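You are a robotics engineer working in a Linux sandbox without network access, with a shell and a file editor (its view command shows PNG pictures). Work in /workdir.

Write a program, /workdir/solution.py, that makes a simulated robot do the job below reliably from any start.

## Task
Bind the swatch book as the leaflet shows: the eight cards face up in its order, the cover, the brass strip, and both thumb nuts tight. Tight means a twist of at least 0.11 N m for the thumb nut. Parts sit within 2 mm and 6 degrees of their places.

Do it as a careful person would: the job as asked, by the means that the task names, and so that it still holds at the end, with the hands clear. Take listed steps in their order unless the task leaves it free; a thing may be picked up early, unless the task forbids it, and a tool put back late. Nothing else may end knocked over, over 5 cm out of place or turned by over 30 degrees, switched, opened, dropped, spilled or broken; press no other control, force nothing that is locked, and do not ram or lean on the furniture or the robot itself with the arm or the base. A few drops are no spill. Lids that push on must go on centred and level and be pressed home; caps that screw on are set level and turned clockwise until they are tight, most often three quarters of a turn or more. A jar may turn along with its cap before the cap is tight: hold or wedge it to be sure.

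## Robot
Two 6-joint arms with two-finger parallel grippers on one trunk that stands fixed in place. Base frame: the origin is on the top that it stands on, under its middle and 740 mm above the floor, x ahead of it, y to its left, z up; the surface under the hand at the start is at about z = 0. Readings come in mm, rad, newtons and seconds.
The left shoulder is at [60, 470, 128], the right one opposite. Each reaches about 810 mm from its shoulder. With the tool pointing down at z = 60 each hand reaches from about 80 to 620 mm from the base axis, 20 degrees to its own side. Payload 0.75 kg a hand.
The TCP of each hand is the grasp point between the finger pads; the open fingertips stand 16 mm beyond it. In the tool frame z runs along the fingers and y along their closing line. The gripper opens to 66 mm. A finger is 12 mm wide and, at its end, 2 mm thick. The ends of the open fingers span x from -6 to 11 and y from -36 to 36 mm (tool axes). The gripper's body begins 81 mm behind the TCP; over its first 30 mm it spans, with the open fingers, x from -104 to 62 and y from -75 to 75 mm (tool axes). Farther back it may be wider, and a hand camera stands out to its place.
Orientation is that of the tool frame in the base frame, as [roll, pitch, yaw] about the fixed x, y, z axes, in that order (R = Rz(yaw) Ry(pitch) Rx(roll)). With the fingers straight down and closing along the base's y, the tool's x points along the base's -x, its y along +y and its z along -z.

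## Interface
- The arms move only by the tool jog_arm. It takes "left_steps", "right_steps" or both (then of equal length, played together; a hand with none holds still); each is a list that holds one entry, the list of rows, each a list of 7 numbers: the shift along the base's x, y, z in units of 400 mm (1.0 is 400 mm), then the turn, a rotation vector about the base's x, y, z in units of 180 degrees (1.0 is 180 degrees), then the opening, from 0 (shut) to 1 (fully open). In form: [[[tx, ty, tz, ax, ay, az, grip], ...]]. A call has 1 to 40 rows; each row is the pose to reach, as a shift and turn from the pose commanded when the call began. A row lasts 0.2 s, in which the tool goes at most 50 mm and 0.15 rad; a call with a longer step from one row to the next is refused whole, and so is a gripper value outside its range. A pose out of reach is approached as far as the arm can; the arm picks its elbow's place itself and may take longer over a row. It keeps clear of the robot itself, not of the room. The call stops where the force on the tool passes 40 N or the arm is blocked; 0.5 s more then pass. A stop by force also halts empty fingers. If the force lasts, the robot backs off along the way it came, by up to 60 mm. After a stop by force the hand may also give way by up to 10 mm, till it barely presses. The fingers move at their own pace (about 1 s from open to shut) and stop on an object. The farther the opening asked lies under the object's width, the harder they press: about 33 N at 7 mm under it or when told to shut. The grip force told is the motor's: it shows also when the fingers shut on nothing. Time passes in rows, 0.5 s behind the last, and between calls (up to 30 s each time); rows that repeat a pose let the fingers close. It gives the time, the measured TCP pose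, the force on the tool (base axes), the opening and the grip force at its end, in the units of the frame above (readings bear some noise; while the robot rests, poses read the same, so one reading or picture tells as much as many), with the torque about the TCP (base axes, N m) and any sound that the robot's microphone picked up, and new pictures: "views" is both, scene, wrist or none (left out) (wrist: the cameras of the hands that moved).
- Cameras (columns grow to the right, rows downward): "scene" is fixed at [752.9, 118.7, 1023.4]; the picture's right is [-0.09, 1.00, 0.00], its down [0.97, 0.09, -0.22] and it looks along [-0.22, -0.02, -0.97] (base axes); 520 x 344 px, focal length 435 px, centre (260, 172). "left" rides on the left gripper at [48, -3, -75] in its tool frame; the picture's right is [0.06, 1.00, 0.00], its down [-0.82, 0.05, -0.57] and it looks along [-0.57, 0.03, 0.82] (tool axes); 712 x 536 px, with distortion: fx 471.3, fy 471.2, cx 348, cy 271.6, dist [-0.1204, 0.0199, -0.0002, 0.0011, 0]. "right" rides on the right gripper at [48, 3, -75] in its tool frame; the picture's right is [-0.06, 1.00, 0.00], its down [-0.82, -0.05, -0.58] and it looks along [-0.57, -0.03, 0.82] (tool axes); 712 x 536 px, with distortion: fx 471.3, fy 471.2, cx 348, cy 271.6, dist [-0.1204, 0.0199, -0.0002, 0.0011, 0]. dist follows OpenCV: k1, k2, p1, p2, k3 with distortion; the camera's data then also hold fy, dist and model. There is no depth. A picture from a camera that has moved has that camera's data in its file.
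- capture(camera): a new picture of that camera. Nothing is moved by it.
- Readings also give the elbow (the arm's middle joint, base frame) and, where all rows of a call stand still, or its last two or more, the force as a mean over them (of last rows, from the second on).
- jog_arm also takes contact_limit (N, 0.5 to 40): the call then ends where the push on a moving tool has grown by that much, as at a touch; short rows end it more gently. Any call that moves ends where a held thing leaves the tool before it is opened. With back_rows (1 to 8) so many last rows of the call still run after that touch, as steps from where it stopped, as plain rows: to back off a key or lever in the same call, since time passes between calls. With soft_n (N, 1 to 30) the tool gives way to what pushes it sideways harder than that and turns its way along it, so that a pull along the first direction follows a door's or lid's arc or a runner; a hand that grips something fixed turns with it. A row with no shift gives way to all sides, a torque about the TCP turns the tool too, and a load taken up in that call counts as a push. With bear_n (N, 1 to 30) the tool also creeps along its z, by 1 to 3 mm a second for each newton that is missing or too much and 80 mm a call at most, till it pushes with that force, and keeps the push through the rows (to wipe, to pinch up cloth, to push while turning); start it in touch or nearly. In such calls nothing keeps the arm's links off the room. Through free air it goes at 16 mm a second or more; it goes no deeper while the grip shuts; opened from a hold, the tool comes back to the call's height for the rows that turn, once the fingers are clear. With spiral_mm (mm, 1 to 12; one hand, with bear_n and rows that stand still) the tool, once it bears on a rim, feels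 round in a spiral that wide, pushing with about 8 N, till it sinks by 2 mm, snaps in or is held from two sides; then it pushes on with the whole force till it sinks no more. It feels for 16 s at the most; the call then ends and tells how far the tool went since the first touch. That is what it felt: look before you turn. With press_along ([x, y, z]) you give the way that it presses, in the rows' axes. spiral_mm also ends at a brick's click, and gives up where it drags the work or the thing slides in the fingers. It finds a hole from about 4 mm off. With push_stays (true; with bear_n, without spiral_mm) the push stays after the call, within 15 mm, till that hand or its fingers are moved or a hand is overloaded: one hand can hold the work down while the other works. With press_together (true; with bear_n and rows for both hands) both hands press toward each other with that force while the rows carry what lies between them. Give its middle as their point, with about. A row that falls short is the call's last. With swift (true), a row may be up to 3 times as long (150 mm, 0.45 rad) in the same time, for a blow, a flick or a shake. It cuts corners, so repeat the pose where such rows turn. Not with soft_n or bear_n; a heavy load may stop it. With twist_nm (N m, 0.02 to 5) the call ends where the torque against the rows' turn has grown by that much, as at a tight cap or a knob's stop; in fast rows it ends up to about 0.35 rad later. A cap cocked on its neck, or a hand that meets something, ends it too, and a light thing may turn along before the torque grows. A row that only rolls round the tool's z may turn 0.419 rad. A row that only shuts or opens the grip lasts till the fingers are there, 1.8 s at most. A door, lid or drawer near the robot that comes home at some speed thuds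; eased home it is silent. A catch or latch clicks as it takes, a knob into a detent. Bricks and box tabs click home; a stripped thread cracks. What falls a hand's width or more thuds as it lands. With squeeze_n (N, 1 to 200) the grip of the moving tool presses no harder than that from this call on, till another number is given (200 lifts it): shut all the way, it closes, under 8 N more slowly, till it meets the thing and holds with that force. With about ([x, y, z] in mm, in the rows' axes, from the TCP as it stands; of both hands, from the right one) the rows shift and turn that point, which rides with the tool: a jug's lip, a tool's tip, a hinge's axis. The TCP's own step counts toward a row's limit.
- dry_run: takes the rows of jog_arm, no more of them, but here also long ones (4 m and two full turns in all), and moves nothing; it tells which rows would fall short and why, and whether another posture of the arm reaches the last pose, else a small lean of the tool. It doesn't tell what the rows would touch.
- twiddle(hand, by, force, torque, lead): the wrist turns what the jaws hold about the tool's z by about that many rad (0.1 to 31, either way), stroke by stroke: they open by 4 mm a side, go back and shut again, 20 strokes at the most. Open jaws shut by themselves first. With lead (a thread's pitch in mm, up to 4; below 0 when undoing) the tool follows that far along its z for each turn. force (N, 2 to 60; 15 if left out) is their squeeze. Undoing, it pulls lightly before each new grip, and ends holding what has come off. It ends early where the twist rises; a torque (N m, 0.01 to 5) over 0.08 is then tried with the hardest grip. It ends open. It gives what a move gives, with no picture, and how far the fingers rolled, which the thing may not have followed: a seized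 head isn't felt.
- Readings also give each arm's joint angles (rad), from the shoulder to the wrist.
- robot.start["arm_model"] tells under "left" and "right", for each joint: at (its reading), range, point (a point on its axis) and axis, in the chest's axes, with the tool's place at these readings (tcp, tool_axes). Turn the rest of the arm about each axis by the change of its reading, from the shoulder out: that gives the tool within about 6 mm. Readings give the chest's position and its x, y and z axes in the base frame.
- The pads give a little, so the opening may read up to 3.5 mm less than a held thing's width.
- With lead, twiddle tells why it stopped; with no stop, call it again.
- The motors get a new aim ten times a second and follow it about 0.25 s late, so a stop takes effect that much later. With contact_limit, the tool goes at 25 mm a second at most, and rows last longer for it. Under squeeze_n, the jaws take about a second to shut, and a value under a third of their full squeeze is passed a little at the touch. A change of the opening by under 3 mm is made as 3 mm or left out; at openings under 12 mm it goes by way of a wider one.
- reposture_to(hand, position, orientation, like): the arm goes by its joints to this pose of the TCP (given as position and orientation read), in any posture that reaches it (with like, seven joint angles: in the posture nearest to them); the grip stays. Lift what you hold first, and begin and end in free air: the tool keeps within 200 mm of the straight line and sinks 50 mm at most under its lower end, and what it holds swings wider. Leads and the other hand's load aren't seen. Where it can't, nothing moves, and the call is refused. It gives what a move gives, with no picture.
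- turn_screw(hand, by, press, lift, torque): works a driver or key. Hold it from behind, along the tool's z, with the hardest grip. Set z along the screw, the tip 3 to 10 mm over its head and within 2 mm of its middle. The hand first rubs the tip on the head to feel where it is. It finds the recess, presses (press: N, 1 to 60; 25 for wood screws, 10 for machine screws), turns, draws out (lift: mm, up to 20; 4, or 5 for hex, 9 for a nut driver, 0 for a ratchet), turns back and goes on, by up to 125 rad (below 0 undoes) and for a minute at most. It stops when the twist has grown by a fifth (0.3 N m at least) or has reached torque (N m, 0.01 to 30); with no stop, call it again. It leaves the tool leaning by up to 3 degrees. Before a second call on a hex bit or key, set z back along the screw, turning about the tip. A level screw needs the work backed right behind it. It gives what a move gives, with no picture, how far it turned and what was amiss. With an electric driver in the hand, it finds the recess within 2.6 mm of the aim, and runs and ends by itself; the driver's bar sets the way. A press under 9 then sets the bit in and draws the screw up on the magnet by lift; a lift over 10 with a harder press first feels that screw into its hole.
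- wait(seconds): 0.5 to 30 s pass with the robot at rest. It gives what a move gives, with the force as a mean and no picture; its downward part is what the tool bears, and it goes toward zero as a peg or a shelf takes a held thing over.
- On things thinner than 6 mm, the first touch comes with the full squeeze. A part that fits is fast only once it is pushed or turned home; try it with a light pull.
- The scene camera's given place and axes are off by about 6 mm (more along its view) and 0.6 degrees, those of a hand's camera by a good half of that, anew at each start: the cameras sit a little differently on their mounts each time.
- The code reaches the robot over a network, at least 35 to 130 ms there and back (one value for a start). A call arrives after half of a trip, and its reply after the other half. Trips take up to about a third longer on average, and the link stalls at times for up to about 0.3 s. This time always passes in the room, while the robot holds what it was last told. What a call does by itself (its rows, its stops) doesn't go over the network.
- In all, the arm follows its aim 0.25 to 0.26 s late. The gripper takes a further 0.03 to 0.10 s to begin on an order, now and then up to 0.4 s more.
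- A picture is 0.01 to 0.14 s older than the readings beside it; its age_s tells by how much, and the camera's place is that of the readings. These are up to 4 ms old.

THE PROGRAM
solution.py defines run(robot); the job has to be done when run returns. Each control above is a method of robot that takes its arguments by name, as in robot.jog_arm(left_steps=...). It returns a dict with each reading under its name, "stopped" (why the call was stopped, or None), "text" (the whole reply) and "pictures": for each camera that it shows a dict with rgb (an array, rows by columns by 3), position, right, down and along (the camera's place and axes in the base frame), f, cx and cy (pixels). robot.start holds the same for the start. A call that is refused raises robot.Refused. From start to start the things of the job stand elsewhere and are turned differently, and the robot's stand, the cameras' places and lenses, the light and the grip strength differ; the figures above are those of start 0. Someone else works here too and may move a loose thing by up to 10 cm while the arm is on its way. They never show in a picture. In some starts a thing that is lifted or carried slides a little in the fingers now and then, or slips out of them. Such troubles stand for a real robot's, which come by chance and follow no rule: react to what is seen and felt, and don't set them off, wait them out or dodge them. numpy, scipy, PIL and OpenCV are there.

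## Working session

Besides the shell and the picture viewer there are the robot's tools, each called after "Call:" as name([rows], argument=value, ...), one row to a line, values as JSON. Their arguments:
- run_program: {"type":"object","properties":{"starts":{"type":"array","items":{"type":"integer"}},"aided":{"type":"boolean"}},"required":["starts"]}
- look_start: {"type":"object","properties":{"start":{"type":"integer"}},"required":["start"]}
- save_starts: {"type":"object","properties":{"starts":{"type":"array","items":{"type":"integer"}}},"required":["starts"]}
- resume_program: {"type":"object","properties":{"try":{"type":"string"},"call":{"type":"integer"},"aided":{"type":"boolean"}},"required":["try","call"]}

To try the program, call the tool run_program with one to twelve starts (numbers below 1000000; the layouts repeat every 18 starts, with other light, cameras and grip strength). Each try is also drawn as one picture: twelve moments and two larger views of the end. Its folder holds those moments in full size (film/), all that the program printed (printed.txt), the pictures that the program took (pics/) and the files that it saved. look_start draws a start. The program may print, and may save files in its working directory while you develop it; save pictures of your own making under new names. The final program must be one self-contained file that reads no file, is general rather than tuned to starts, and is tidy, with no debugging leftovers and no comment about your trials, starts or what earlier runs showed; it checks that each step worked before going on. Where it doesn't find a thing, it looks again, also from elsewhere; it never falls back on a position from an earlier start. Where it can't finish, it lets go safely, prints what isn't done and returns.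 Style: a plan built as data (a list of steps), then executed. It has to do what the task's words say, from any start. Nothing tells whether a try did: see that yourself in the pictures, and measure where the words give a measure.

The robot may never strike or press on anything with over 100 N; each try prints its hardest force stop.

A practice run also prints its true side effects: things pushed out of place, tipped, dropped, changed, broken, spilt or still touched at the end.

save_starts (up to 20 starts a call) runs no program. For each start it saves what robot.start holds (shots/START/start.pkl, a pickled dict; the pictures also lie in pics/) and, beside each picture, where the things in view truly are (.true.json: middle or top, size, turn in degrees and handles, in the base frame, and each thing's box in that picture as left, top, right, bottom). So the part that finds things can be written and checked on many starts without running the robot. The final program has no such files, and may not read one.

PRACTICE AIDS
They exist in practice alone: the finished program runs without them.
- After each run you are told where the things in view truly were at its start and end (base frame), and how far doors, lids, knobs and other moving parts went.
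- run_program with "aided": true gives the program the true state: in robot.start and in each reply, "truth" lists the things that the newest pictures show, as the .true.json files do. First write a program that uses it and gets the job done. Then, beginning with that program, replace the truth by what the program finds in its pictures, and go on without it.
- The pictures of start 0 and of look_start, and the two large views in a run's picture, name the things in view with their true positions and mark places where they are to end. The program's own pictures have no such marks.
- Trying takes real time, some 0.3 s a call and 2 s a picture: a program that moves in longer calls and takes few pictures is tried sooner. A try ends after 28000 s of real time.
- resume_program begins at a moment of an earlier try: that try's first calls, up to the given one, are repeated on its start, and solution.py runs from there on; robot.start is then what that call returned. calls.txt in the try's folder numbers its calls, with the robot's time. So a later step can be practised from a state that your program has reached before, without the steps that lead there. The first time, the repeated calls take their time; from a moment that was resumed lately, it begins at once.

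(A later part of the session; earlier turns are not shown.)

View /tmp/m.png

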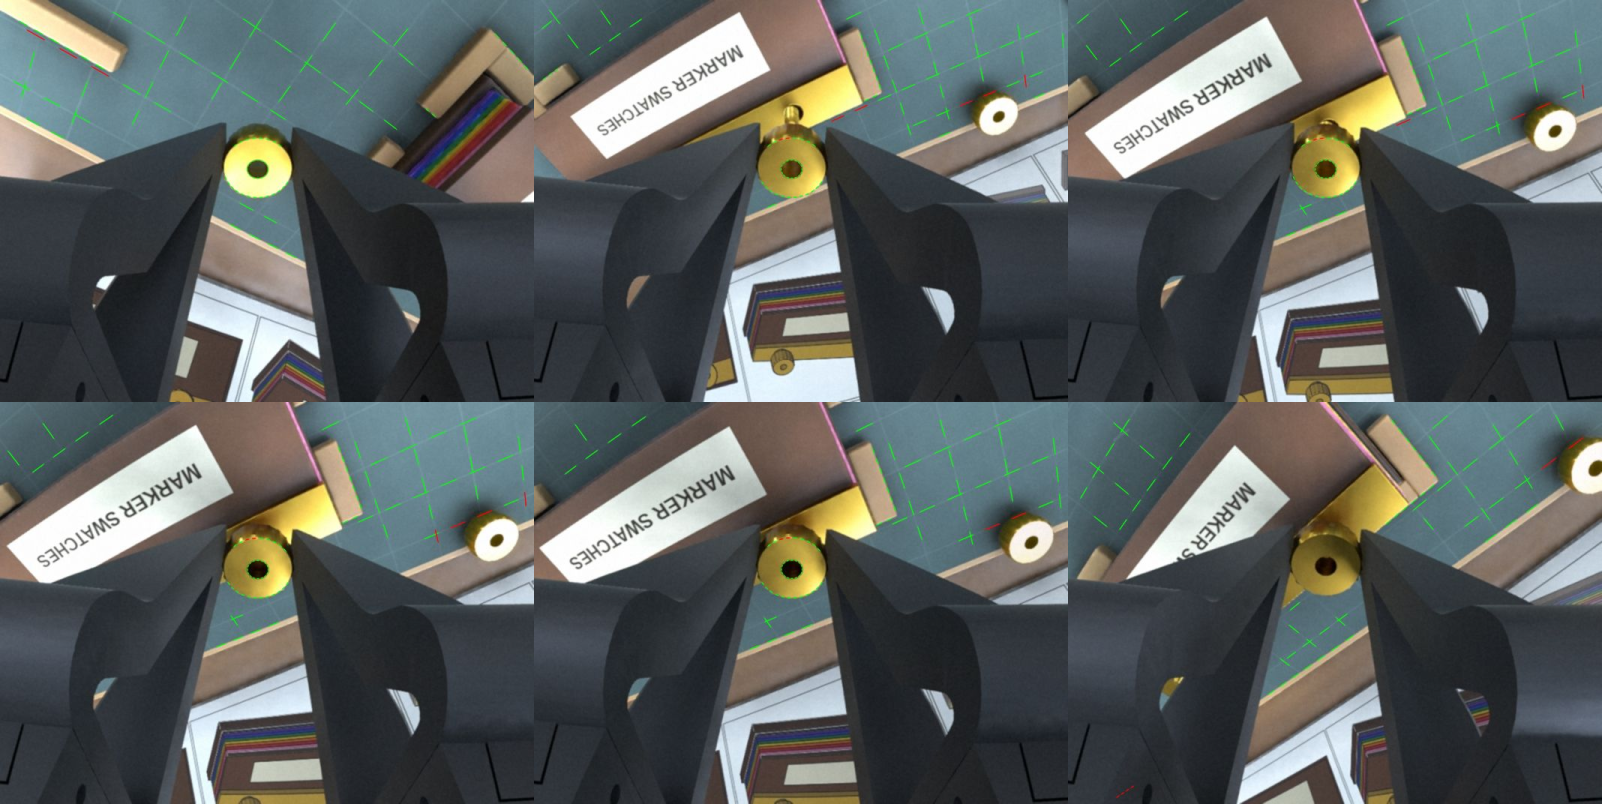

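```bash
cd /workdir/dev; wc -l *.py; cat p1_math.py p2_vision.py p3_model.py
```

```text
   16 devtools.py
   27 geo.py
   13 lib.py
   61 log.py
   11 mont.py
   90 p1_math.py
  252 p2_vision.py
  163 p3_model.py
   61 p4_kin.py
  208 p5_arm.py
  153 p6_survey.py
  162 p7_bench.py
  119 p8_route.py
  114 p9_skills.py
   27 t_hand.py
   27 t_nut.py
   32 t_plan.py
   18 t_rest.py
   34 t_survey.py
   70 x1.py
   22 x2.py
   23 x3.py
   26 x4.py
   19 x5.py
   15 x6.py
    9 x7.py
   17 x8.py
 1789 total
import itertools
import math
from dataclasses import dataclass

import cv2
import numpy as np
from numpy.linalg import inv as inverse
from scipy.spatial.transform import Rotation


# ---------------------------------------------------------------------------
# Rigid transforms (4 x 4, millimetres)
# ---------------------------------------------------------------------------

def frame(rotation=None, origin=(0, 0, 0)):
    pose = np.eye(4)
    if rotation is not None:
        pose[:3, :3] = rotation
    pose[:3, 3] = origin
    return pose


def framed(axes, origin):
    """The pose with these three axes, squared up."""
    return frame(Rotation.from_matrix(np.array(axes, float).T).as_matrix(), origin)


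def shift(x=0.0, y=0.0, z=0.0):
    return frame(origin=(x, y, z))


def turn(axis, degrees):
    return frame(Rotation.from_euler(axis, degrees, degrees=True).as_matrix())


def twist(step):
    """The pose made of a rotation vector and a shift."""
    return frame(Rotation.from_rotvec(step[:3]).as_matrix(), step[3:])


def untwist(pose):
    return np.concatenate([Rotation.from_matrix(pose[:3, :3]).as_rotvec(), pose[:3, 3]])


def carry(pose, points):
    return np.asarray(points, float) @ pose[:3, :3].T + pose[:3, 3]


def gap(pose, goal):
    """Turn and shift from pose to goal, in the axes that both are given in."""
    spin = Rotation.from_matrix(goal[:3, :3] @ pose[:3, :3].T).as_rotvec()
    return np.concatenate([spin, goal[:3, 3] - pose[:3, 3]])


def displaced(pose, step):
    return frame(Rotation.from_rotvec(step[:3]).as_matrix() @ pose[:3, :3], pose[:3, 3] + step[3:])


def heading(pose):
    return math.degrees(math.atan2(pose[1, 0], pose[0, 0]))


def tilt(pose):
    """Degrees by which the z axis is off the vertical, be it up or down."""
    return math.degrees(math.acos(min(abs(pose[2, 2]), 1.0)))


def raised(pose, by):
    return shift(z=by) @ pose


def spread(degrees, millimetres):
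    """Standard deviations of a pose: three angles, then three lengths."""
    return np.concatenate([np.radians(np.broadcast_to(degrees, 3)), np.broadcast_to(millimetres, 3)])


def ramp(value, low, high):
    return np.clip((value - low) / (high - low), 0.0, 1.0)


def norm(vector):
    return float(np.linalg.norm(vector))


def least_gap(balls, boxes):
    """The room between balls (x, y, z, radius) and boxes (pose of the middle, half sizes); below 0 they overlap."""
    backs, halves = inverse(np.array([pose for pose, _ in boxes])), np.array([half for _, half in boxes])
    beyond = np.abs(balls[:, :3] @ backs[:, :3, :3].transpose(0, 2, 1) + backs[:, None, :3, 3]) - halves[:, None]
    distance = np.linalg.norm(beyond.clip(min=0), axis=2) + beyond.max(2).clip(max=0)
    return float(np.min(distance - balls[:, 3]))


# ---------------------------------------------------------------------------
# Pictures, and fitting edge models to them
# ---------------------------------------------------------------------------

class View:
    """One picture with its lens and its camera's pose."""

    def __init__(self, picture):
        self.rgb = cv2.GaussianBlur(np.asarray(picture["rgb"], np.float32), (0, 0), 0.6)
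        self.size = np.array(self.rgb.shape[1::-1])
        self.focal = np.array([picture["f"], picture.get("fy", picture["f"])], float)
        self.centre = np.array([picture["cx"], picture["cy"]], float) - 0.5
        self.distortion = np.asarray(picture.get("dist", np.zeros(5)), float)
        self.pose = framed([picture["right"], picture["down"], picture["along"]], picture["position"])
        self.blocked = np.zeros(self.rgb.shape[:2], np.uint8)

    def project(self, points):
        """Pixels of points given in the camera's frame."""
        depth = np.maximum(points[..., 2], 1.0)
        x, y = np.clip(points[..., 0] / depth, -3, 3), np.clip(points[..., 1] / depth, -3, 3)
        k1, k2, p1, p2, k3 = self.distortion
        r2 = x * x + y * y
        radial = 1 + r2 * (k1 + r2 * (k2 + r2 * k3))
        u = x * radial + 2 * p1 * x * y + p2 * (r2 + 2 * x * x)
        v = y * radial + p1 * (r2 + 2 * y * y) + 2 * p2 * x * y
        return np.stack([u, v], -1) * self.focal + self.centre

    def pixels(self, points):
        """Pixels of points given in the frame that the camera's pose is given in."""
        return self.project(carry(inverse(self.pose), points))

    def colours(self, pixels):
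        flat = pixels.reshape(len(pixels), -1, 2).astype(np.float32)
        found = cv2.remap(self.rgb, flat[..., 0], flat[..., 1], cv2.INTER_LINEAR, borderMode=cv2.BORDER_REPLICATE)
        return found.reshape(*pixels.shape[:-1], 3)

    def shows(self, pixels, border=5):
        inside = np.all((pixels >= border) & (pixels <= self.size - 1 - border), -1)
        index = np.clip(np.rint(pixels), 0, self.size - 1).astype(int)
        return inside & (self.blocked[index[..., 1], index[..., 0]] == 0)


@dataclass
class Edges:
    """Short pieces of edge: where they are, and what colour step is expected across them."""
    point: np.ndarray
    half: np.ndarray        # half of the piece, along the edge
    out: np.ndarray         # across the edge, from the inner colour to the outer
    contrast: np.ndarray    # log of inner over outer colour
    kind: np.ndarray
    depth: np.ndarray       # height of the side face under the edge

    def __add__(self, other):
        return Edges(*(np.concatenate(pair) for pair in zip(vars(self).values(), vars(other).values())))

    def __getitem__(self, chosen):
        return Edges(*(field[chosen] for field in vars(self).values()))

    def __len__(self):
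        return len(self.point)

    def at(self, pose):
        axes = pose[:3, :3].T
        return Edges(carry(pose, self.point), self.half @ axes, self.out @ axes, self.contrast, self.kind, self.depth)


# A step between known colours; a rim that shows against anything; a thin bright line;
# the rim of a block, of use only where its side is hidden; the rim of a hole.
STEP, RIM, LINE, BLOCK, HOLE = range(5)


def contrast_of(inner, outer):
    return np.log(np.asarray(inner, float) + 10) - np.log(np.asarray(outer, float) + 10)


def path(corners, contrast=(0, 0, 0), kind=STEP, depth=0.0, piece=6.0, margin=1.0, up=(0, 0, 1)):
    """Edges along a polyline that has the inner colour on its left, seen from above."""
    corners = np.asarray(corners, float)
    points, halves, outs = [], [], []
    for start, end in zip(corners, corners[1:]):
        length = norm(end - start)
        along = (end - start) / length
        count = max(1, round((length - 2 * margin) / piece))
        size = (length - 2 * margin) / count
        points += [start + along * (margin + size * (i + 0.5)) for i in range(count)]
        halves += [along * size * 0.45] * count
        outs += [np.cross(along, up)] * count
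    count = len(points)
    return Edges(np.array(points), np.array(halves), np.array(outs), np.tile(np.asarray(contrast, float), (count, 1)),
                 np.full(count, kind), np.full(count, float(depth)))


def rectangle(xs, ys, z, contrast, **style):
    (x0, x1), (y0, y1) = sorted(xs), sorted(ys)
    return path([(x0, y0, z), (x1, y0, z), (x1, y1, z), (x0, y1, z), (x0, y0, z)], contrast, **style)


def circle(x, y, z, radius, contrast, count=12, **style):
    angles = np.linspace(0, 2 * math.pi, count + 1)
    reach = radius / math.cos(math.pi / count) ** 0.67
    corners = np.column_stack([x + reach * np.cos(angles), y + reach * np.sin(angles), np.full(count + 1, z)])
    return path(corners, contrast, piece=99.0, margin=0.0, **style)


def behind_boxes(points, eye, boxes):
    """Which points are hidden from the eye by boxes, each given as (pose of its middle, half sizes)."""
    hidden = np.zeros(len(points), bool)
    for pose, half in boxes:
        back = inverse(pose)
        start = carry(back, eye)
        ray = carry(back, points) - start
        ray[np.abs(ray) < 1e-9] = 1e-9
        first, second = (-np.asarray(half) - start) / ray, (np.asarray(half) - start) / ray
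        enter, leave = np.minimum(first, second).max(1), np.maximum(first, second).min(1)
        hidden |= (enter < leave) & (leave > 0) & ((1 - enter) * np.linalg.norm(ray, axis=1) > 1.5)
    return hidden


def visible_edges(view, edges, pose, boxes):
    """The pieces that the camera sees when the model has this pose in the camera's frame."""
    eye = inverse(pose)[:3, 3]
    facing = np.sum(edges.out * (eye - edges.point), 1) > 0
    edges = edges[~(facing & (edges.kind == BLOCK)) & ~(~facing & (edges.kind == HOLE))]
    facing = np.sum(edges.out * (eye - edges.point), 1) > 0
    edges.point = edges.point - np.outer(edges.depth * facing, (0, 0, 1))
    sight = edges.point - eye
    plane = np.cross(sight, edges.half)
    across = np.abs(np.sum(plane * edges.out, 1)) / np.linalg.norm(plane, axis=1) / np.linalg.norm(sight, axis=1)
    seen = (edges.kind != LINE) | (across * view.focal[0] > 1.2)
    for end in (edges.point - edges.half, edges.point + edges.half):
        local = carry(pose, end)
        seen &= (local[:, 2] > 15) & view.shows(view.project(local))
        seen &= ~behind_boxes(end, eye, boxes)
    return edges[seen]


def edge_evidence(view, edges, pose, reach):
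    """Searches across each piece. Gives its pixel, its normal, and per pixel of offset a score and a fine offset."""
    pixel = view.project(carry(pose, edges.point))
    along = view.project(carry(pose, edges.point + edges.half)) - pixel
    normal = np.column_stack([along[:, 1], -along[:, 0]])
    normal /= np.maximum(np.linalg.norm(normal, axis=1, keepdims=True), 1e-9)
    outward = view.project(carry(pose, edges.point + edges.out)) - pixel
    normal *= np.where(np.sum(normal * outward, 1) < 0, -1, 1)[:, None]

    pad = 6
    offsets = np.arange(-reach - pad, reach + pad + 1)
    across = pixel[:, None] + offsets[None, :, None] * normal[:, None]
    profile = view.colours(across[:, :, None] + np.linspace(-1, 1, 7)[:, None] * along[:, None, None]).mean(2)

    def near(by):
        return profile[:, pad - 1 + by:profile.shape[1] - pad + 1 + by]

    inner, outer = (near(-2) + near(-3)) / 2, (near(2) + near(3)) / 2
    step = np.log(inner + 10) - np.log(outer + 10)
    step -= 0.4 * step.mean(2, keepdims=True)
    wanted = edges.contrast - 0.4 * edges.contrast.mean(1, keepdims=True)
    size, wanted_size = np.linalg.norm(step, axis=2), np.linalg.norm(wanted, axis=1)[:, None]
    likeness = np.sum(step * wanted[:, None], 2) / np.maximum(size * wanted_size, 1e-6)
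    score = ramp(likeness, 0.45, 0.8) * ramp(size, 0.05, np.clip(0.3 * wanted_size, 0.12, 0.3))
    score = np.where((edges.kind == RIM)[:, None], np.maximum(score, 0.5 * ramp(size, 0.08, 0.3)), score)
    strength = np.linalg.norm(near(-1) - near(1), axis=2)

    lines = edges.kind == LINE
    if lines.any():
        left, right = (near(-4) + near(-5))[lines] / 2, (near(4) + near(5))[lines] / 2
        level = (left + right).mean(2) / 2 + 10
        ridge = ((near(-1) + 2 * near(0) + near(1))[lines].mean(2) / 4 + 10) / level - 1
        even = np.abs(left - right).max(2) / level
        teal = np.log((left + right)[..., 1] + 20) - np.log((left + right)[..., 0] + 20)
        score[lines] = (0.6 * ramp(ridge - even / 3, 0.008, 0.028) * ramp(ridge, 0.25, 0.15)
                        * ramp(even, 0.16, 0.08) * ramp(teal, 0.05, 0.11))
        strength[lines] = ridge

    before, middle, after = strength[:, :-2], strength[:, 1:-1], strength[:, 2:]
    peak = (middle > before) & (middle >= after)
    fine = np.clip(0.5 * (before - after) / np.minimum(before - 2 * middle + after, -1e-9), -0.5, 0.5)
    score = score[:, 1:-1] * peak * view.shows(across[:, pad:-pad], 3)
    return pixel, normal, score, offsets[pad:-pad] + fine


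def sensitivity(view, points, normal, pose, pivot):
    """Pixels that each piece moves across itself per unit of turn and shift in the pivot's frame."""
    local = carry(inverse(pivot) @ pose, points)
    base = view.project(carry(pivot, local))
    units = [1e-4] * 3 + [1e-2] * 3
    moved = [view.project(carry(pivot @ twist(np.eye(6)[i] * units[i]), local)) for i in range(6)]
    return np.column_stack([np.sum((moved[i] - base) * normal, 1) / units[i] for i in range(6)])


def best_step(score, slopes, sigma, reach, offset):
    """The small motion that lays most pieces on edges: a random search that narrows."""
    chance = np.random.default_rng(1)
    rows = np.arange(len(score))[None] * (score.shape[1] + 2)
    pixels = np.sqrt(np.mean((slopes * sigma) ** 2, 0))
    blur = max(2.0, reach / 9)
    steps = chance.normal(size=(4000, 6)) * sigma * chance.uniform(0.2, 1.3, (4000, 1))
    while True:
        kernel = np.exp(-0.5 * (np.arange(-round(2.5 * blur), round(2.5 * blur) + 1) / blur) ** 2)
        wide = cv2.filter2D(score.astype(np.float32), -1, kernel[None].astype(np.float32), borderType=cv2.BORDER_CONSTANT)
        wide = np.minimum(wide, score.max(1, keepdims=True))
        wide = np.pad(wide - wide.mean(1, keepdims=True), ((0, 0), (1, 1))).astype(np.float32).ravel()
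        index = np.clip(np.rint(steps @ slopes.T) + reach + 1, 0, 2 * reach + 2).astype(np.int32)
        merit = wide[index + rows].sum(1) - 0.3 * np.sum(((steps + offset) / sigma) ** 2, 1)
        best = steps[np.argsort(-merit)[:60]]
        if blur < 1.6:
            return best[0]
        scatter = np.minimum(0.5 * sigma, 0.7 * blur / np.maximum(pixels, 1e-9) * sigma)
        information = slopes.T @ slopes / len(slopes) / (0.6 * blur) ** 2 + np.diag(1 / (0.4 * sigma) ** 2)
        loose = chance.normal(size=(720, 6)) @ inverse(np.linalg.cholesky(information))
        tight = chance.normal(size=(720, 6)) * scatter
        steps = np.concatenate([best, np.tile(best, (12, 1)) + loose, np.tile(best, (12, 1)) + tight])
        blur *= 0.75


@dataclass
class Fit:
    pose: np.ndarray        # of the model, in the camera's frame
    covariance: np.ndarray  # of turn and shift in the pivot's frame
    found: float            # pieces that lie on an edge
    share: float            # their share of the pieces in view
    edges: Edges = None
    weight: np.ndarray = None


def fit_edges(view, edges, guess, pivot, sigma, boxes=(), reach=40):
    """Lays a model on the picture. The guess is off by about sigma, in the pivot's frame (both in the camera's)."""
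    pose, covariance = guess, np.diag(sigma ** 2)
    searches = [size for size in (reach, reach // 2) if size > 8]
    for size in searches + [6, 4, 3, 3]:
        seen = visible_edges(view, edges, pose, boxes)
        if len(seen) < 6:
            return Fit(guess, np.diag(sigma ** 2), 0.0, 0.0)
        _, normal, score, offsets = edge_evidence(view, seen, pose, size)
        slopes = sensitivity(view, seen.point, normal, pose, pivot)
        moved = untwist(inverse(pivot) @ pose @ inverse(guess) @ pivot)
        if size in searches:
            step = best_step(score, slopes, sigma, size, moved)
        else:
            choice = np.argmax(score * np.exp(-0.5 * (offsets / (0.6 * size)) ** 2), 1)
            rows = np.arange(len(seen))
            miss, trust = offsets[rows, choice], score[rows, choice]
            step = np.zeros(6)
            for limit in (1.2 * size, 0.8 * size, 0.6 * size):
                weight = trust * np.clip(1 - ((miss - slopes @ step) / limit) ** 2, 0, 1) ** 2
                covariance = inverse((slopes.T * weight) @ slopes + np.diag(1 / sigma ** 2))
                step = covariance @ ((slopes.T * weight) @ miss - moved / sigma ** 2)
        pose = pivot @ twist(step) @ inverse(pivot) @ pose
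    found = float(np.sum(weight > 0.15))
    return Fit(pose, covariance, found, found / len(seen), seen, weight)


# ---------------------------------------------------------------------------
# The kit. The board's frame lies on the table under its middle, x across it
# from the jig to the rails. A part's frame lies in the middle of its upper
# face; on a plate x runs along it and y toward its holes.
# ---------------------------------------------------------------------------

MAT, WOOD, TABLE, WHITE, DARK = (79, 99, 104), (180, 152, 115), (143, 116, 93), (240, 242, 248), (25, 30, 32)
BROWN, BRASS, RUBBER = (116, 94, 83), (139, 117, 47), (45, 47, 55)
CARD_COLOURS = {"black": (56, 63, 73), "purple": (118, 79, 207), "blue": (68, 106, 242), "green": (55, 164, 100),
                "yellow": (252, 233, 70), "orange": (249, 153, 72), "red": (214, 72, 76), "pink": (250, 153, 214)}
LEAFLET_ORDER = ["black", "purple", "blue", "green", "yellow", "orange", "red", "pink", "cover", "strip"]

MAT_HALF, MAT_Z, REST_Z = (150.86, 315.9), 9.4, 17.0
BOARD_HALF = (155.0, 320.0)
JIG = shift(-75, 0, REST_Z) @ turn("z", 90)
CARD_RESTS = [shift(x, side * y, REST_Z) for x in (-80, 80) for side in (-1, 1) for y in (188, 275)]
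HOLE_X, HOLE_Y, POST_HEIGHT = 40.0, 18.0, 38.4
NUT_SIZE = (20.0, 20.0, 13.0)
LEAFLET_SIZE, LEAFLET_SLOPE = (297.0, 420.0), 63.2
LABEL, SWATCH, TITLE = ((-58.2, 58.2), (-21.2, 5.2)), ((22.2, 53.3), (-16.9, 0.75)), ((-40.2, 40.2), (-20.2, 2.1))


def board_model():
    """The edges that are fixed to the board, and the boxes that stand on it."""
    wood = contrast_of(WOOD, MAT)
    edges = rectangle((-MAT_HALF[0], MAT_HALF[0]), (-MAT_HALF[1], MAT_HALF[1]), MAT_Z - 0.3, -wood, piece=10.0)
    for x in np.arange(-138.78, 148, 20):
        edges += path([(x, -312, MAT_Z), (x, 312, MAT_Z)], kind=LINE, piece=12.0)
    for y in np.arange(-303.84, 313, 20):
        edges += path([(-147, y, MAT_Z), (147, y, MAT_Z)], kind=LINE, piece=12.0)
    boxes = []
    for side in (-1, 1):
        for end in (-1, 1):
            corner = [(29.5, 45.1), (38.9, 45.1), (38.9, 77.0), (8.2, 77.0), (8.2, 67.5)]
            corner = [(JIG[0, 3] + side * x, end * y, 14.8) for x, y in corner][::side * end]
            edges += path(corner, wood, kind=BLOCK, piece=4.0, margin=1.5)
            boxes.append((shift(JIG[0, 3] + side * 34, end * 61, 12), (5, 16, 3)))
            boxes.append((shift(JIG[0, 3] + side * 23.5, end * 72, 12), (15.5, 5, 3)))
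        edges += rectangle((3.5, 124.7), (side * 21.1, side * 28.9), REST_Z, wood, kind=BLOCK, piece=5.0, margin=1.5)
        boxes.append((shift(64, side * 25, 13), (61, 4, 4)))
        for rest in CARD_RESTS:
            edges += rectangle((side * 26, side * 34), (-20, 20), 0, wood, kind=BLOCK, piece=5.0, margin=1.5).at(rest)
            boxes.append((rest @ shift(side * 30, 0, -4), (4, 20, 4)))
    return edges, boxes


def post_edges(eye, above):
    """The outlines of the back's two posts from a height upward, as they look from a point of the back's frame."""
    pieces = []
    for x in (-HOLE_X, HOLE_X):
        sight = np.array([x, HOLE_Y, POST_HEIGHT]) - eye
        away, slant = math.atan2(sight[1], sight[0]), norm(sight[:2]) / abs(sight[2])
        for side in (-1, 1):
            out = np.array([math.cos(away + side * math.pi / 2), math.sin(away + side * math.pi / 2), 0])
            for z in np.arange(POST_HEIGHT - 4, above + 1, -max(2.0, 1 / max(slant, 0.01))):
                pieces.append(((x, HOLE_Y, z) + out * (2.5 if z > POST_HEIGHT - 11.5 else 2.2), (0, 0, 0.9), out))
        for angle in np.radians(np.arange(-80, 81, 20)):
            out = np.array([math.cos(away + angle), math.sin(away + angle), 0])
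            radius, z = (1.3, POST_HEIGHT) if 3 * slant * math.cos(angle) > 1.2 else (2.5, POST_HEIGHT - 3)
            pieces.append(((x, HOLE_Y, z) + out * radius, np.cross((0, 0, 0.3), out), out))
    count = len(pieces)
    return Edges(*map(np.array, zip(*pieces)), np.tile(contrast_of(BRASS, MAT), (count, 1)), np.full(count, RIM), np.zeros(count))


@dataclass(eq=False)
class Part:
    name: str
    size: tuple
    colour: tuple
    edges: Edges
    pose: np.ndarray = None     # on the board, where it was last seen
    seat: np.ndarray = None     # on the back, once it has been put there

    @property
    def is_nut(self):
        return self.size == NUT_SIZE

    def box(self, pose=None):
        return (self.pose if pose is None else pose) @ shift(z=-self.size[2] / 2), np.array(self.size) / 2

    def underside(self):
        """Points round the lower face."""
        x, y = np.array(self.size[:2]) / 2
        if self.is_nut:
            return np.array([(x * math.cos(angle), y * math.sin(angle), -self.size[2]) for angle in np.arange(12) * math.pi / 6])
        return np.array([(along, across, -self.size[2]) for along in np.linspace(-x, x, 9) for across in (-y, 0, y)])


def plate(name):
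    colour = CARD_COLOURS.get(name, BRASS if name == "strip" else BROWN)
    size = {"back": (134, 58, 8.0), "cover": (130, 54, 4.0), "strip": (130, 16, 4.0)}.get(name, (130, 54, 2.4))
    edges = rectangle((-size[0] / 2, size[0] / 2), (-size[1] / 2, size[1] / 2), 0, contrast_of(colour, MAT),
                      kind=RIM, depth=size[2], piece=5.0)
    printed = contrast_of(WHITE, colour)
    if name == "cover":
        edges += rectangle(*TITLE, 0, printed, piece=4.0)
    if name in CARD_COLOURS:
        edges += rectangle(*LABEL, 0, printed, piece=4.0) + rectangle(*SWATCH, 0, -printed, piece=4.0, margin=3.0)
    if name not in ("black", "back"):
        for x in (-HOLE_X, HOLE_X):
            edges += circle(x, 0 if name == "strip" else HOLE_Y, 0, 3.2, contrast_of(DARK, colour), kind=HOLE)
    return Part(name, size, colour, edges)


def thumb_nut(name):
    face = circle(0, 0, 0, 9.27, contrast_of((190, 160, 65), (75, 80, 60)), count=32, kind=RIM)
    return Part(name, NUT_SIZE, BRASS, face + circle(0, 0, 0, 2.85, contrast_of(DARK, BRASS), count=16, kind=RIM))


# ---------------------------------------------------------------------------
# The hand, in the tool's frame
# ---------------------------------------------------------------------------

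FULL_OPENING = 66.0
TIP_CORNERS = np.array([(7.2, 0, 16.25), (-1.9, 0, 16.25)])
MOUNTS = {"left": twist(np.r_[np.radians([-28.072, -26.445, 83.608]), 47.986, -2.845, -74.185]),
          "right": twist(np.r_[np.radians([-26.834, -28.531, 90.198]), 48.028, 2.871, -74.510])}


def on_finger(points, side, width):
    """Points given outward from a pad, on the finger of that side."""
    return (np.asarray(points, float) + (0, width / 2, 0)) * (1, side, 1)


def finger_edges(width):
    lines = [(TIP_CORNERS, (0.12, 0.88), 6, (0, -1, 0)),
             ([TIP_CORNERS[1], (-20.17, 5.09, -33.6)], (0.03, 1.05), 24, (0, -1, 0)),
             ([(8.07, 1.81, 16.25), (15.95, 19.52, -23.6)], (0.03, 0.8), 16, (1, 0, 0))]
    pieces = []
    for side in (-1, 1):
        for ends, (first, last), count, out in lines:
            start, end = on_finger(ends, side, width)
            places = np.linspace(first, last, 2 * count + 1)[1::2]
            rows = [(end - start) * (last - first) / count * 0.45, np.multiply(out, (1, side, 1)),
                    contrast_of(RUBBER, (100, 110, 115))]
            pieces.append(Edges(start + np.outer(places, end - start), *(np.tile(row, (count, 1)) for row in rows),
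                                np.full(count, RIM), np.zeros(count)))
    return sum(pieces[1:], pieces[0])


def finger_mask(view, mount, width):
    hull = [(8, 0, 16.5), (-2, 0, 16.5), (-22, 5, -36), (-22, 40, -50), (16, 19.5, -23.6), (20, 60, -40), (8.5, 2, 16.5)]
    mask = np.zeros_like(view.blocked)
    for side in (-1, 1):
        pixels = view.project(carry(inverse(mount), on_finger(hull, side, width)))
        cv2.fillConvexPoly(mask, cv2.convexHull(pixels.astype(np.int32)), 1)
    return cv2.dilate(mask, np.ones((7, 7), np.uint8))


def hand_balls(*widths):
    """Balls that cover the hand with its fingers at these openings."""
    finger = np.array([(x, y, 16.25 - 50 * up, 0.5 + 5 * up) for up in (0, 0.1, 0.25, 0.5, 0.8, 1.1, 1.5)
                       for x in np.linspace(-1.9 - 18 * up, 7.2 + 10 * up, 3) for y in (5 * up, 1.8 + 22 * up)])
    fingers = [np.column_stack([on_finger(finger[:, :3], side, width), finger[:, 3]]) for side in (-1, 1) for width in widths]
    rail = [(x, y, -86, 20) for x in (-12, 12) for y in np.linspace(-60, 60, 7)]
    block = [(x, y, z, 27) for x, z in ((-95, -112), (-75, -122)) for y in (-12, 12)]
    return np.vstack(fingers + rail + block + [(52, 0, -83, 18), (35, 0, -85, 12), (-12, 0, -115, 38), (-10, 0, -155, 42)])


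def balls_at(pose, balls):
    return np.column_stack([carry(pose, balls[:, :3]), balls[:, 3]])
```

```bash
cd /workdir/dev; cat p4_kin.py p5_arm.py
```

```text
# ---------------------------------------------------------------------------
# Arms
# ---------------------------------------------------------------------------

JOINTS = [0, 1, 3, 4, 5, 6]
DOWN = turn("y", 180)


class Chain:
    """The kinematics of one arm, in the base frame."""

    def __init__(self, model, chest):
        self.home = np.array(model["at"], float)[JOINTS]
        self.limits = np.array(model["range"], float)[JOINTS]
        self.points = carry(chest, np.array(model["point"], float)[JOINTS])
        axes = np.array(model["axis"], float)[JOINTS] @ chest[:3, :3].T
        self.axes = axes / np.linalg.norm(axes, axis=1, keepdims=True)
        self.tool = chest @ framed(model["tool_axes"], model["tcp"])
        self.wrist = carry(inverse(self.tool), self.points[4])
        self.length = norm(self.points[2] - self.points[1]) + norm(self.points[4] - self.points[2])

    def links(self, joints):
        """The tool's pose, and each joint's axis and point."""
        pose, axes, points = np.eye(4), [], []
        spins = Rotation.from_rotvec(self.axes * (joints - self.home)[:, None]).as_matrix()
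        for axis, point, spin in zip(self.axes, self.points, spins):
            axes.append(pose[:3, :3] @ axis)
            points.append(carry(pose, point))
            pose = pose @ frame(spin, point - spin @ point)
        return pose @ self.tool, np.array(axes), np.array(points)

    def forward(self, joints):
        return self.links(joints)[0]

    def jacobian(self, joints):
        pose, axes, points = self.links(joints)
        return pose, np.vstack([axes.T, np.cross(axes, pose[:3, 3] - points).T])

    def rough(self, goal):
        """A posture with the elbow up and the hand down that faces the goal."""
        joints = np.array([0.0, 0.3, 1.0, 0.0, 1.7, 0.0])
        _, axes, points = self.links(joints)
        now, wanted = points[4] - points[1], carry(goal, (0, 0, -200)) - points[1]
        joints[0] = np.angle(complex(*wanted[:2]) / complex(*now[:2])) * np.sign(axes[0][2])
        pose, axes, _ = self.links(joints)
        joints[5] = np.angle(complex(*goal[:2, 1]) / complex(*pose[:2, 1])) * np.sign(axes[5][2])
        return joints

    def solve(self, goal, near):
        """Joint angles for a pose, starting from the given ones; None where it is out of reach."""
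        joints, scale = np.array(near, float), np.array([200.0] * 3 + [1.0] * 3)
        for _ in range(60):
            pose, jacobian = self.jacobian(joints)
            miss, jacobian = gap(pose, goal) * scale, jacobian * scale[:, None]
            if norm(miss) < 0.005:
                return joints
            step = np.linalg.solve(jacobian.T @ jacobian + np.eye(6) * min(norm(miss), 20.0) ** 2, jacobian.T @ miss)
            joints = np.clip(joints + step * min(1.0, 0.4 / max(norm(step), 1e-9)), *self.limits.T)
        return None


class Setback(Exception):
    """A step did not work; it may be tried again."""


class Arm:
    """One arm in the board's frame. It learns from its camera by how much its readings are off."""

    # Doubts about where the arm stands, about the zeros of its joints, and about where its fingers sit.
    PRIOR = np.concatenate([spread(1.0, 10), np.radians([2, 3, 3, 4, 4, 4]), spread(0.5, 1.0)])
    SLACK = np.array([4.5, 11.0, 6.0, 3.0, 2.0, 3.0]) * 1e-3

    def __init__(self, robot, hand, board):
        start = robot.start
        self.robot, self.hand, self.board = robot, hand, board
        chest = framed(start["chest axes"], start["chest position"])
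        self.chain = Chain(start["arm_model"][hand], chest)
        self.errors, self.covariance, self.sightings = np.zeros(18), np.diag(self.PRIOR ** 2), []
        self.opening, self.lag = FULL_OPENING, np.zeros(6)
        self.held, self.grip = None, None       # a part, and its pose in the hand
        self.note(start)
        fingers = fit_edges(View(start["pictures"][hand]), finger_edges(self.width), inverse(MOUNTS[hand]), np.eye(4),
                            spread(0.35, 4), reach=60)
        self.mount = inverse(fingers.pose)

    def note(self, reply):
        spin = Rotation.from_euler("xyz", reply[f"{self.hand}_orientation"]).as_matrix()
        coarse = np.array(reply[f"{self.hand}_joint angles"], float)[JOINTS]
        fine = self.chain.solve(frame(spin, reply[f"{self.hand}_position"]), coarse)
        self.joints = fine if fine is not None and norm(fine - coarse) < 0.03 else coarse
        self.width = float(reply[f"{self.hand}_width"])
        return reply

    # Where the hand truly is

    @property
    def stand(self):
        shoulder = shift(*self.chain.points[1])
        return inverse(self.board) @ shoulder @ twist(self.errors[:6]) @ inverse(shoulder)

    @property
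    def pose(self):
        return self.pose_at(self.joints)

    def pose_at(self, joints):
        return self.stand @ self.chain.forward(joints + self.errors[6:12]) @ twist(self.errors[12:])

    def joints_for(self, pose, near=None):
        goal = inverse(self.stand) @ pose @ inverse(twist(self.errors[12:]))
        near = self.chain.rough(goal) if near is None else near + self.errors[6:12]
        joints = self.chain.solve(goal, near)
        return None if joints is None else joints - self.errors[6:12]

    @property
    def shoulder(self):
        return carry(self.stand, self.chain.points[1])

    def stretch(self, pose):
        """The share of its full length that the arm needs for this pose."""
        return norm(carry(pose, self.chain.wrist) - self.shoulder) / self.chain.length

    def link_balls(self, joints):
        """Balls that cover the arm. The upper arm runs to a corner behind the elbow."""
        _, axes, points = self.chain.links(joints + self.errors[6:12])
        corner = points[2] + 0.2 * np.cross(points[2] - points[1], axes[1])
        links = [np.linspace((*points[1], 20), (*corner, 20), 16), np.linspace((*points[2], 45), (*points[4], 45), 9)]
        return balls_at(self.stand, np.vstack(links))

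    def slopes(self, joints):
        """How each of the errors moves the hand, in its own frame."""
        pose, jacobian = self.chain.jacobian(joints + self.errors[6:12])
        standing = np.eye(6)
        standing[3:, :3] = np.cross(np.eye(3), pose[:3, 3] - self.chain.points[1]).T
        return np.hstack([np.kron(np.eye(2), pose[:3, :3].T) @ np.hstack([standing, jacobian]), np.eye(6)])

    def doubt(self):
        slopes = self.slopes(self.joints)
        return np.sqrt(np.diag(slopes @ self.covariance @ slopes.T))

    def learn(self, pose=None, covariance=None):
        """Fits the errors to the sightings of the hand; those from postures like the present one count most."""
        if pose is not None:
            self.sightings.append((self.joints, pose, covariance))
        for _ in range(6):
            information, pull = np.diag(self.PRIOR ** -2), -self.errors / self.PRIOR ** 2
            for joints, seen, noise in self.sightings:
                apart = norm((joints - self.joints) * (1, 1, 1, 0.5, 0.5, 0.25))
                weight = inverse(noise + np.diag(spread(0.08 + 0.5 * apart, 0.2 + 3 * apart) ** 2))
                miss, slopes = untwist(inverse(self.pose_at(joints)) @ seen), self.slopes(joints)
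                weight = weight / (1 + miss @ weight @ miss / 12)
                information, pull = information + slopes.T @ weight @ slopes, pull + slopes.T @ weight @ miss
            self.covariance = inverse(information)
            step = self.covariance @ pull
            self.errors = self.errors + step
            if norm(step / self.PRIOR) < 0.01:
                break

    def view(self):
        view = View(self.robot.capture(camera=self.hand)["pictures"][self.hand])
        view.blocked = finger_mask(view, self.mount, self.width)
        view.pose = self.pose @ self.mount
        return view

    # Motion

    def jog(self, steps, **options):
        rows = [[*map(float, step[3:] / 400), *map(float, step[:3] / math.pi), self.opening / FULL_OPENING] for step in steps]
        reply = self.note(self.robot.jog_arm(**{f"{self.hand}_steps": [rows]}, **options))
        if reply["stopped"]:
            self.lag = np.zeros(6)
            raise Setback(f"the {self.hand} arm was stopped: {reply['stopped']}")
        return reply

    def follow(self, postures, pace):
        """Moves through the postures at about pace mm a row. A joint that turns round first takes up its slack."""
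        lag, last = self.lag, self.joints
        aims = [last + lag]
        for joints in postures:
            lead = np.clip(3 * (joints - last) + lag, -self.SLACK, self.SLACK) - lag
            lead = np.where(lead * (joints - last) > 0, lead, 0.0)
            if norm(lead) > 3e-3:
                aims.append(last + lag + lead)
            lag = lag + lead
            span = np.abs(joints - last) @ (600, 600, 450, 250, 250, 250)
            aims += list(np.linspace(last, joints, 1 + max(1, math.ceil(span / pace)))[1:] + lag)
            last = joints
        poses = [self.chain.forward(aim) for aim in aims]
        for first in range(0, len(poses) - 1, 16):
            self.jog([gap(poses[first], pose) for pose in poses[first + 1:first + 17]])
        self.lag = lag

    def line(self, goal, pace=6.0):
        """Moves the hand straight to a pose."""
        start, postures = self.pose, [self.joints]
        whole = gap(start, goal)
        count = max(1, math.ceil(norm(whole[3:]) / 25), math.ceil(norm(whole[:3]) / 0.2))
        for share in np.arange(1, count + 1) / count:
            postures.append(self.reach(displaced(start, whole * share), postures[-1]))
        self.follow(postures[1:], pace)

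    def reach(self, pose, near=None):
        joints = self.joints_for(pose, near)
        if joints is None:
            raise Setback(f"the {self.hand} arm cannot reach that far")
        return joints

    def above(self, joints, rise):
        """A posture with the hand that much higher, drawn in so that the arm stretches no farther."""
        pose = self.pose_at(joints)
        out = carry(pose, self.chain.wrist) - self.shoulder
        inward = out[:2] * max(0.0, rise * (out[2] + rise / 2)) / max(out[:2] @ out[:2], 400.0 ** 2)
        higher = self.joints_for(shift(*-inward, rise) @ pose, joints)
        return joints if higher is None else higher

    def carriage(self):
        """How the three big joints shift the wrist: as the readings count it, and truly."""
        ways = []
        for joints in (self.joints, self.joints + self.errors[6:12]):
            _, axes, points = self.chain.links(joints)
            ways.append(np.cross(axes[:3], points[4] - points[:3]).T)
        return ways[0], self.stand[:3, :3] @ ways[1]

    def nudge(self, by):
        """Shifts the hand a little without turning a big joint round, which its slack would swallow."""
        read, true = self.carriage()
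        turns = np.linalg.solve(true, by)
        turns = np.where(turns * self.lag[:3] < 0, 0.0, turns)
        step, count = np.r_[0, 0, 0, read @ turns], math.ceil(norm(by) / 1.5 + 0.01)
        self.jog([step * (row + 1) / count for row in range(count)])

    def come_down(self, goal, within):
        """Comes to a pose from above and aslant, so that each big joint arrives from one side only."""
        joints = self.reach(goal, self.joints)
        sinking = np.sign(self.reach(shift(z=-5) @ goal, joints) - joints)
        sinking[0] = 1.0 if joints[0] > self.joints[0] else -1.0
        _, axes, points = self.chain.links(joints + self.errors[6:12])
        ways = self.stand[:3, :3] @ np.cross(axes[:3], points[4] - points[:3]).T
        lead_in = -ways @ (sinking[:3] * (0.006, 0.010, 0.012))
        self.line(shift(*2.2 * lead_in) @ goal)
        self.line(shift(*lead_in) @ goal, 3.0)
        self.lag[:3] = sinking[:3] * self.SLACK[:3]
        for _ in range(7):
            miss = goal[:3, 3] - self.pose[:3, 3]
            if norm(miss * (1, 1, 0.4)) < within or miss[2] > 1.5:
                break
            self.nudge(0.6 * miss)

    def sink(self, goal):
        """Lowers the hand to a pose in short steps that correct its course. It does not insist where it is held up."""
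        allowed = self.pose[2, 3] - goal[2, 3] + 4
        while allowed > 0.5:
            miss = goal[:3, 3] - self.pose[:3, 3]
            if miss[2] > -0.7:
                break
            drop = min(-miss[2], 5.0, allowed)
            self.nudge((0.6 * miss[0], 0.6 * miss[1], -drop))
            allowed -= drop

    def rise(self, by):
        """Lifts the hand straight out from between things, and then on."""
        self.line(raised(self.pose, min(by, 22)))
        if by > 22:
            self.follow([self.above(self.joints, by - 22)], 15.0)

    def set_opening(self, opening, **options):
        self.opening = float(opening)
        return self.jog([np.zeros(6)] * 3, **options)
```

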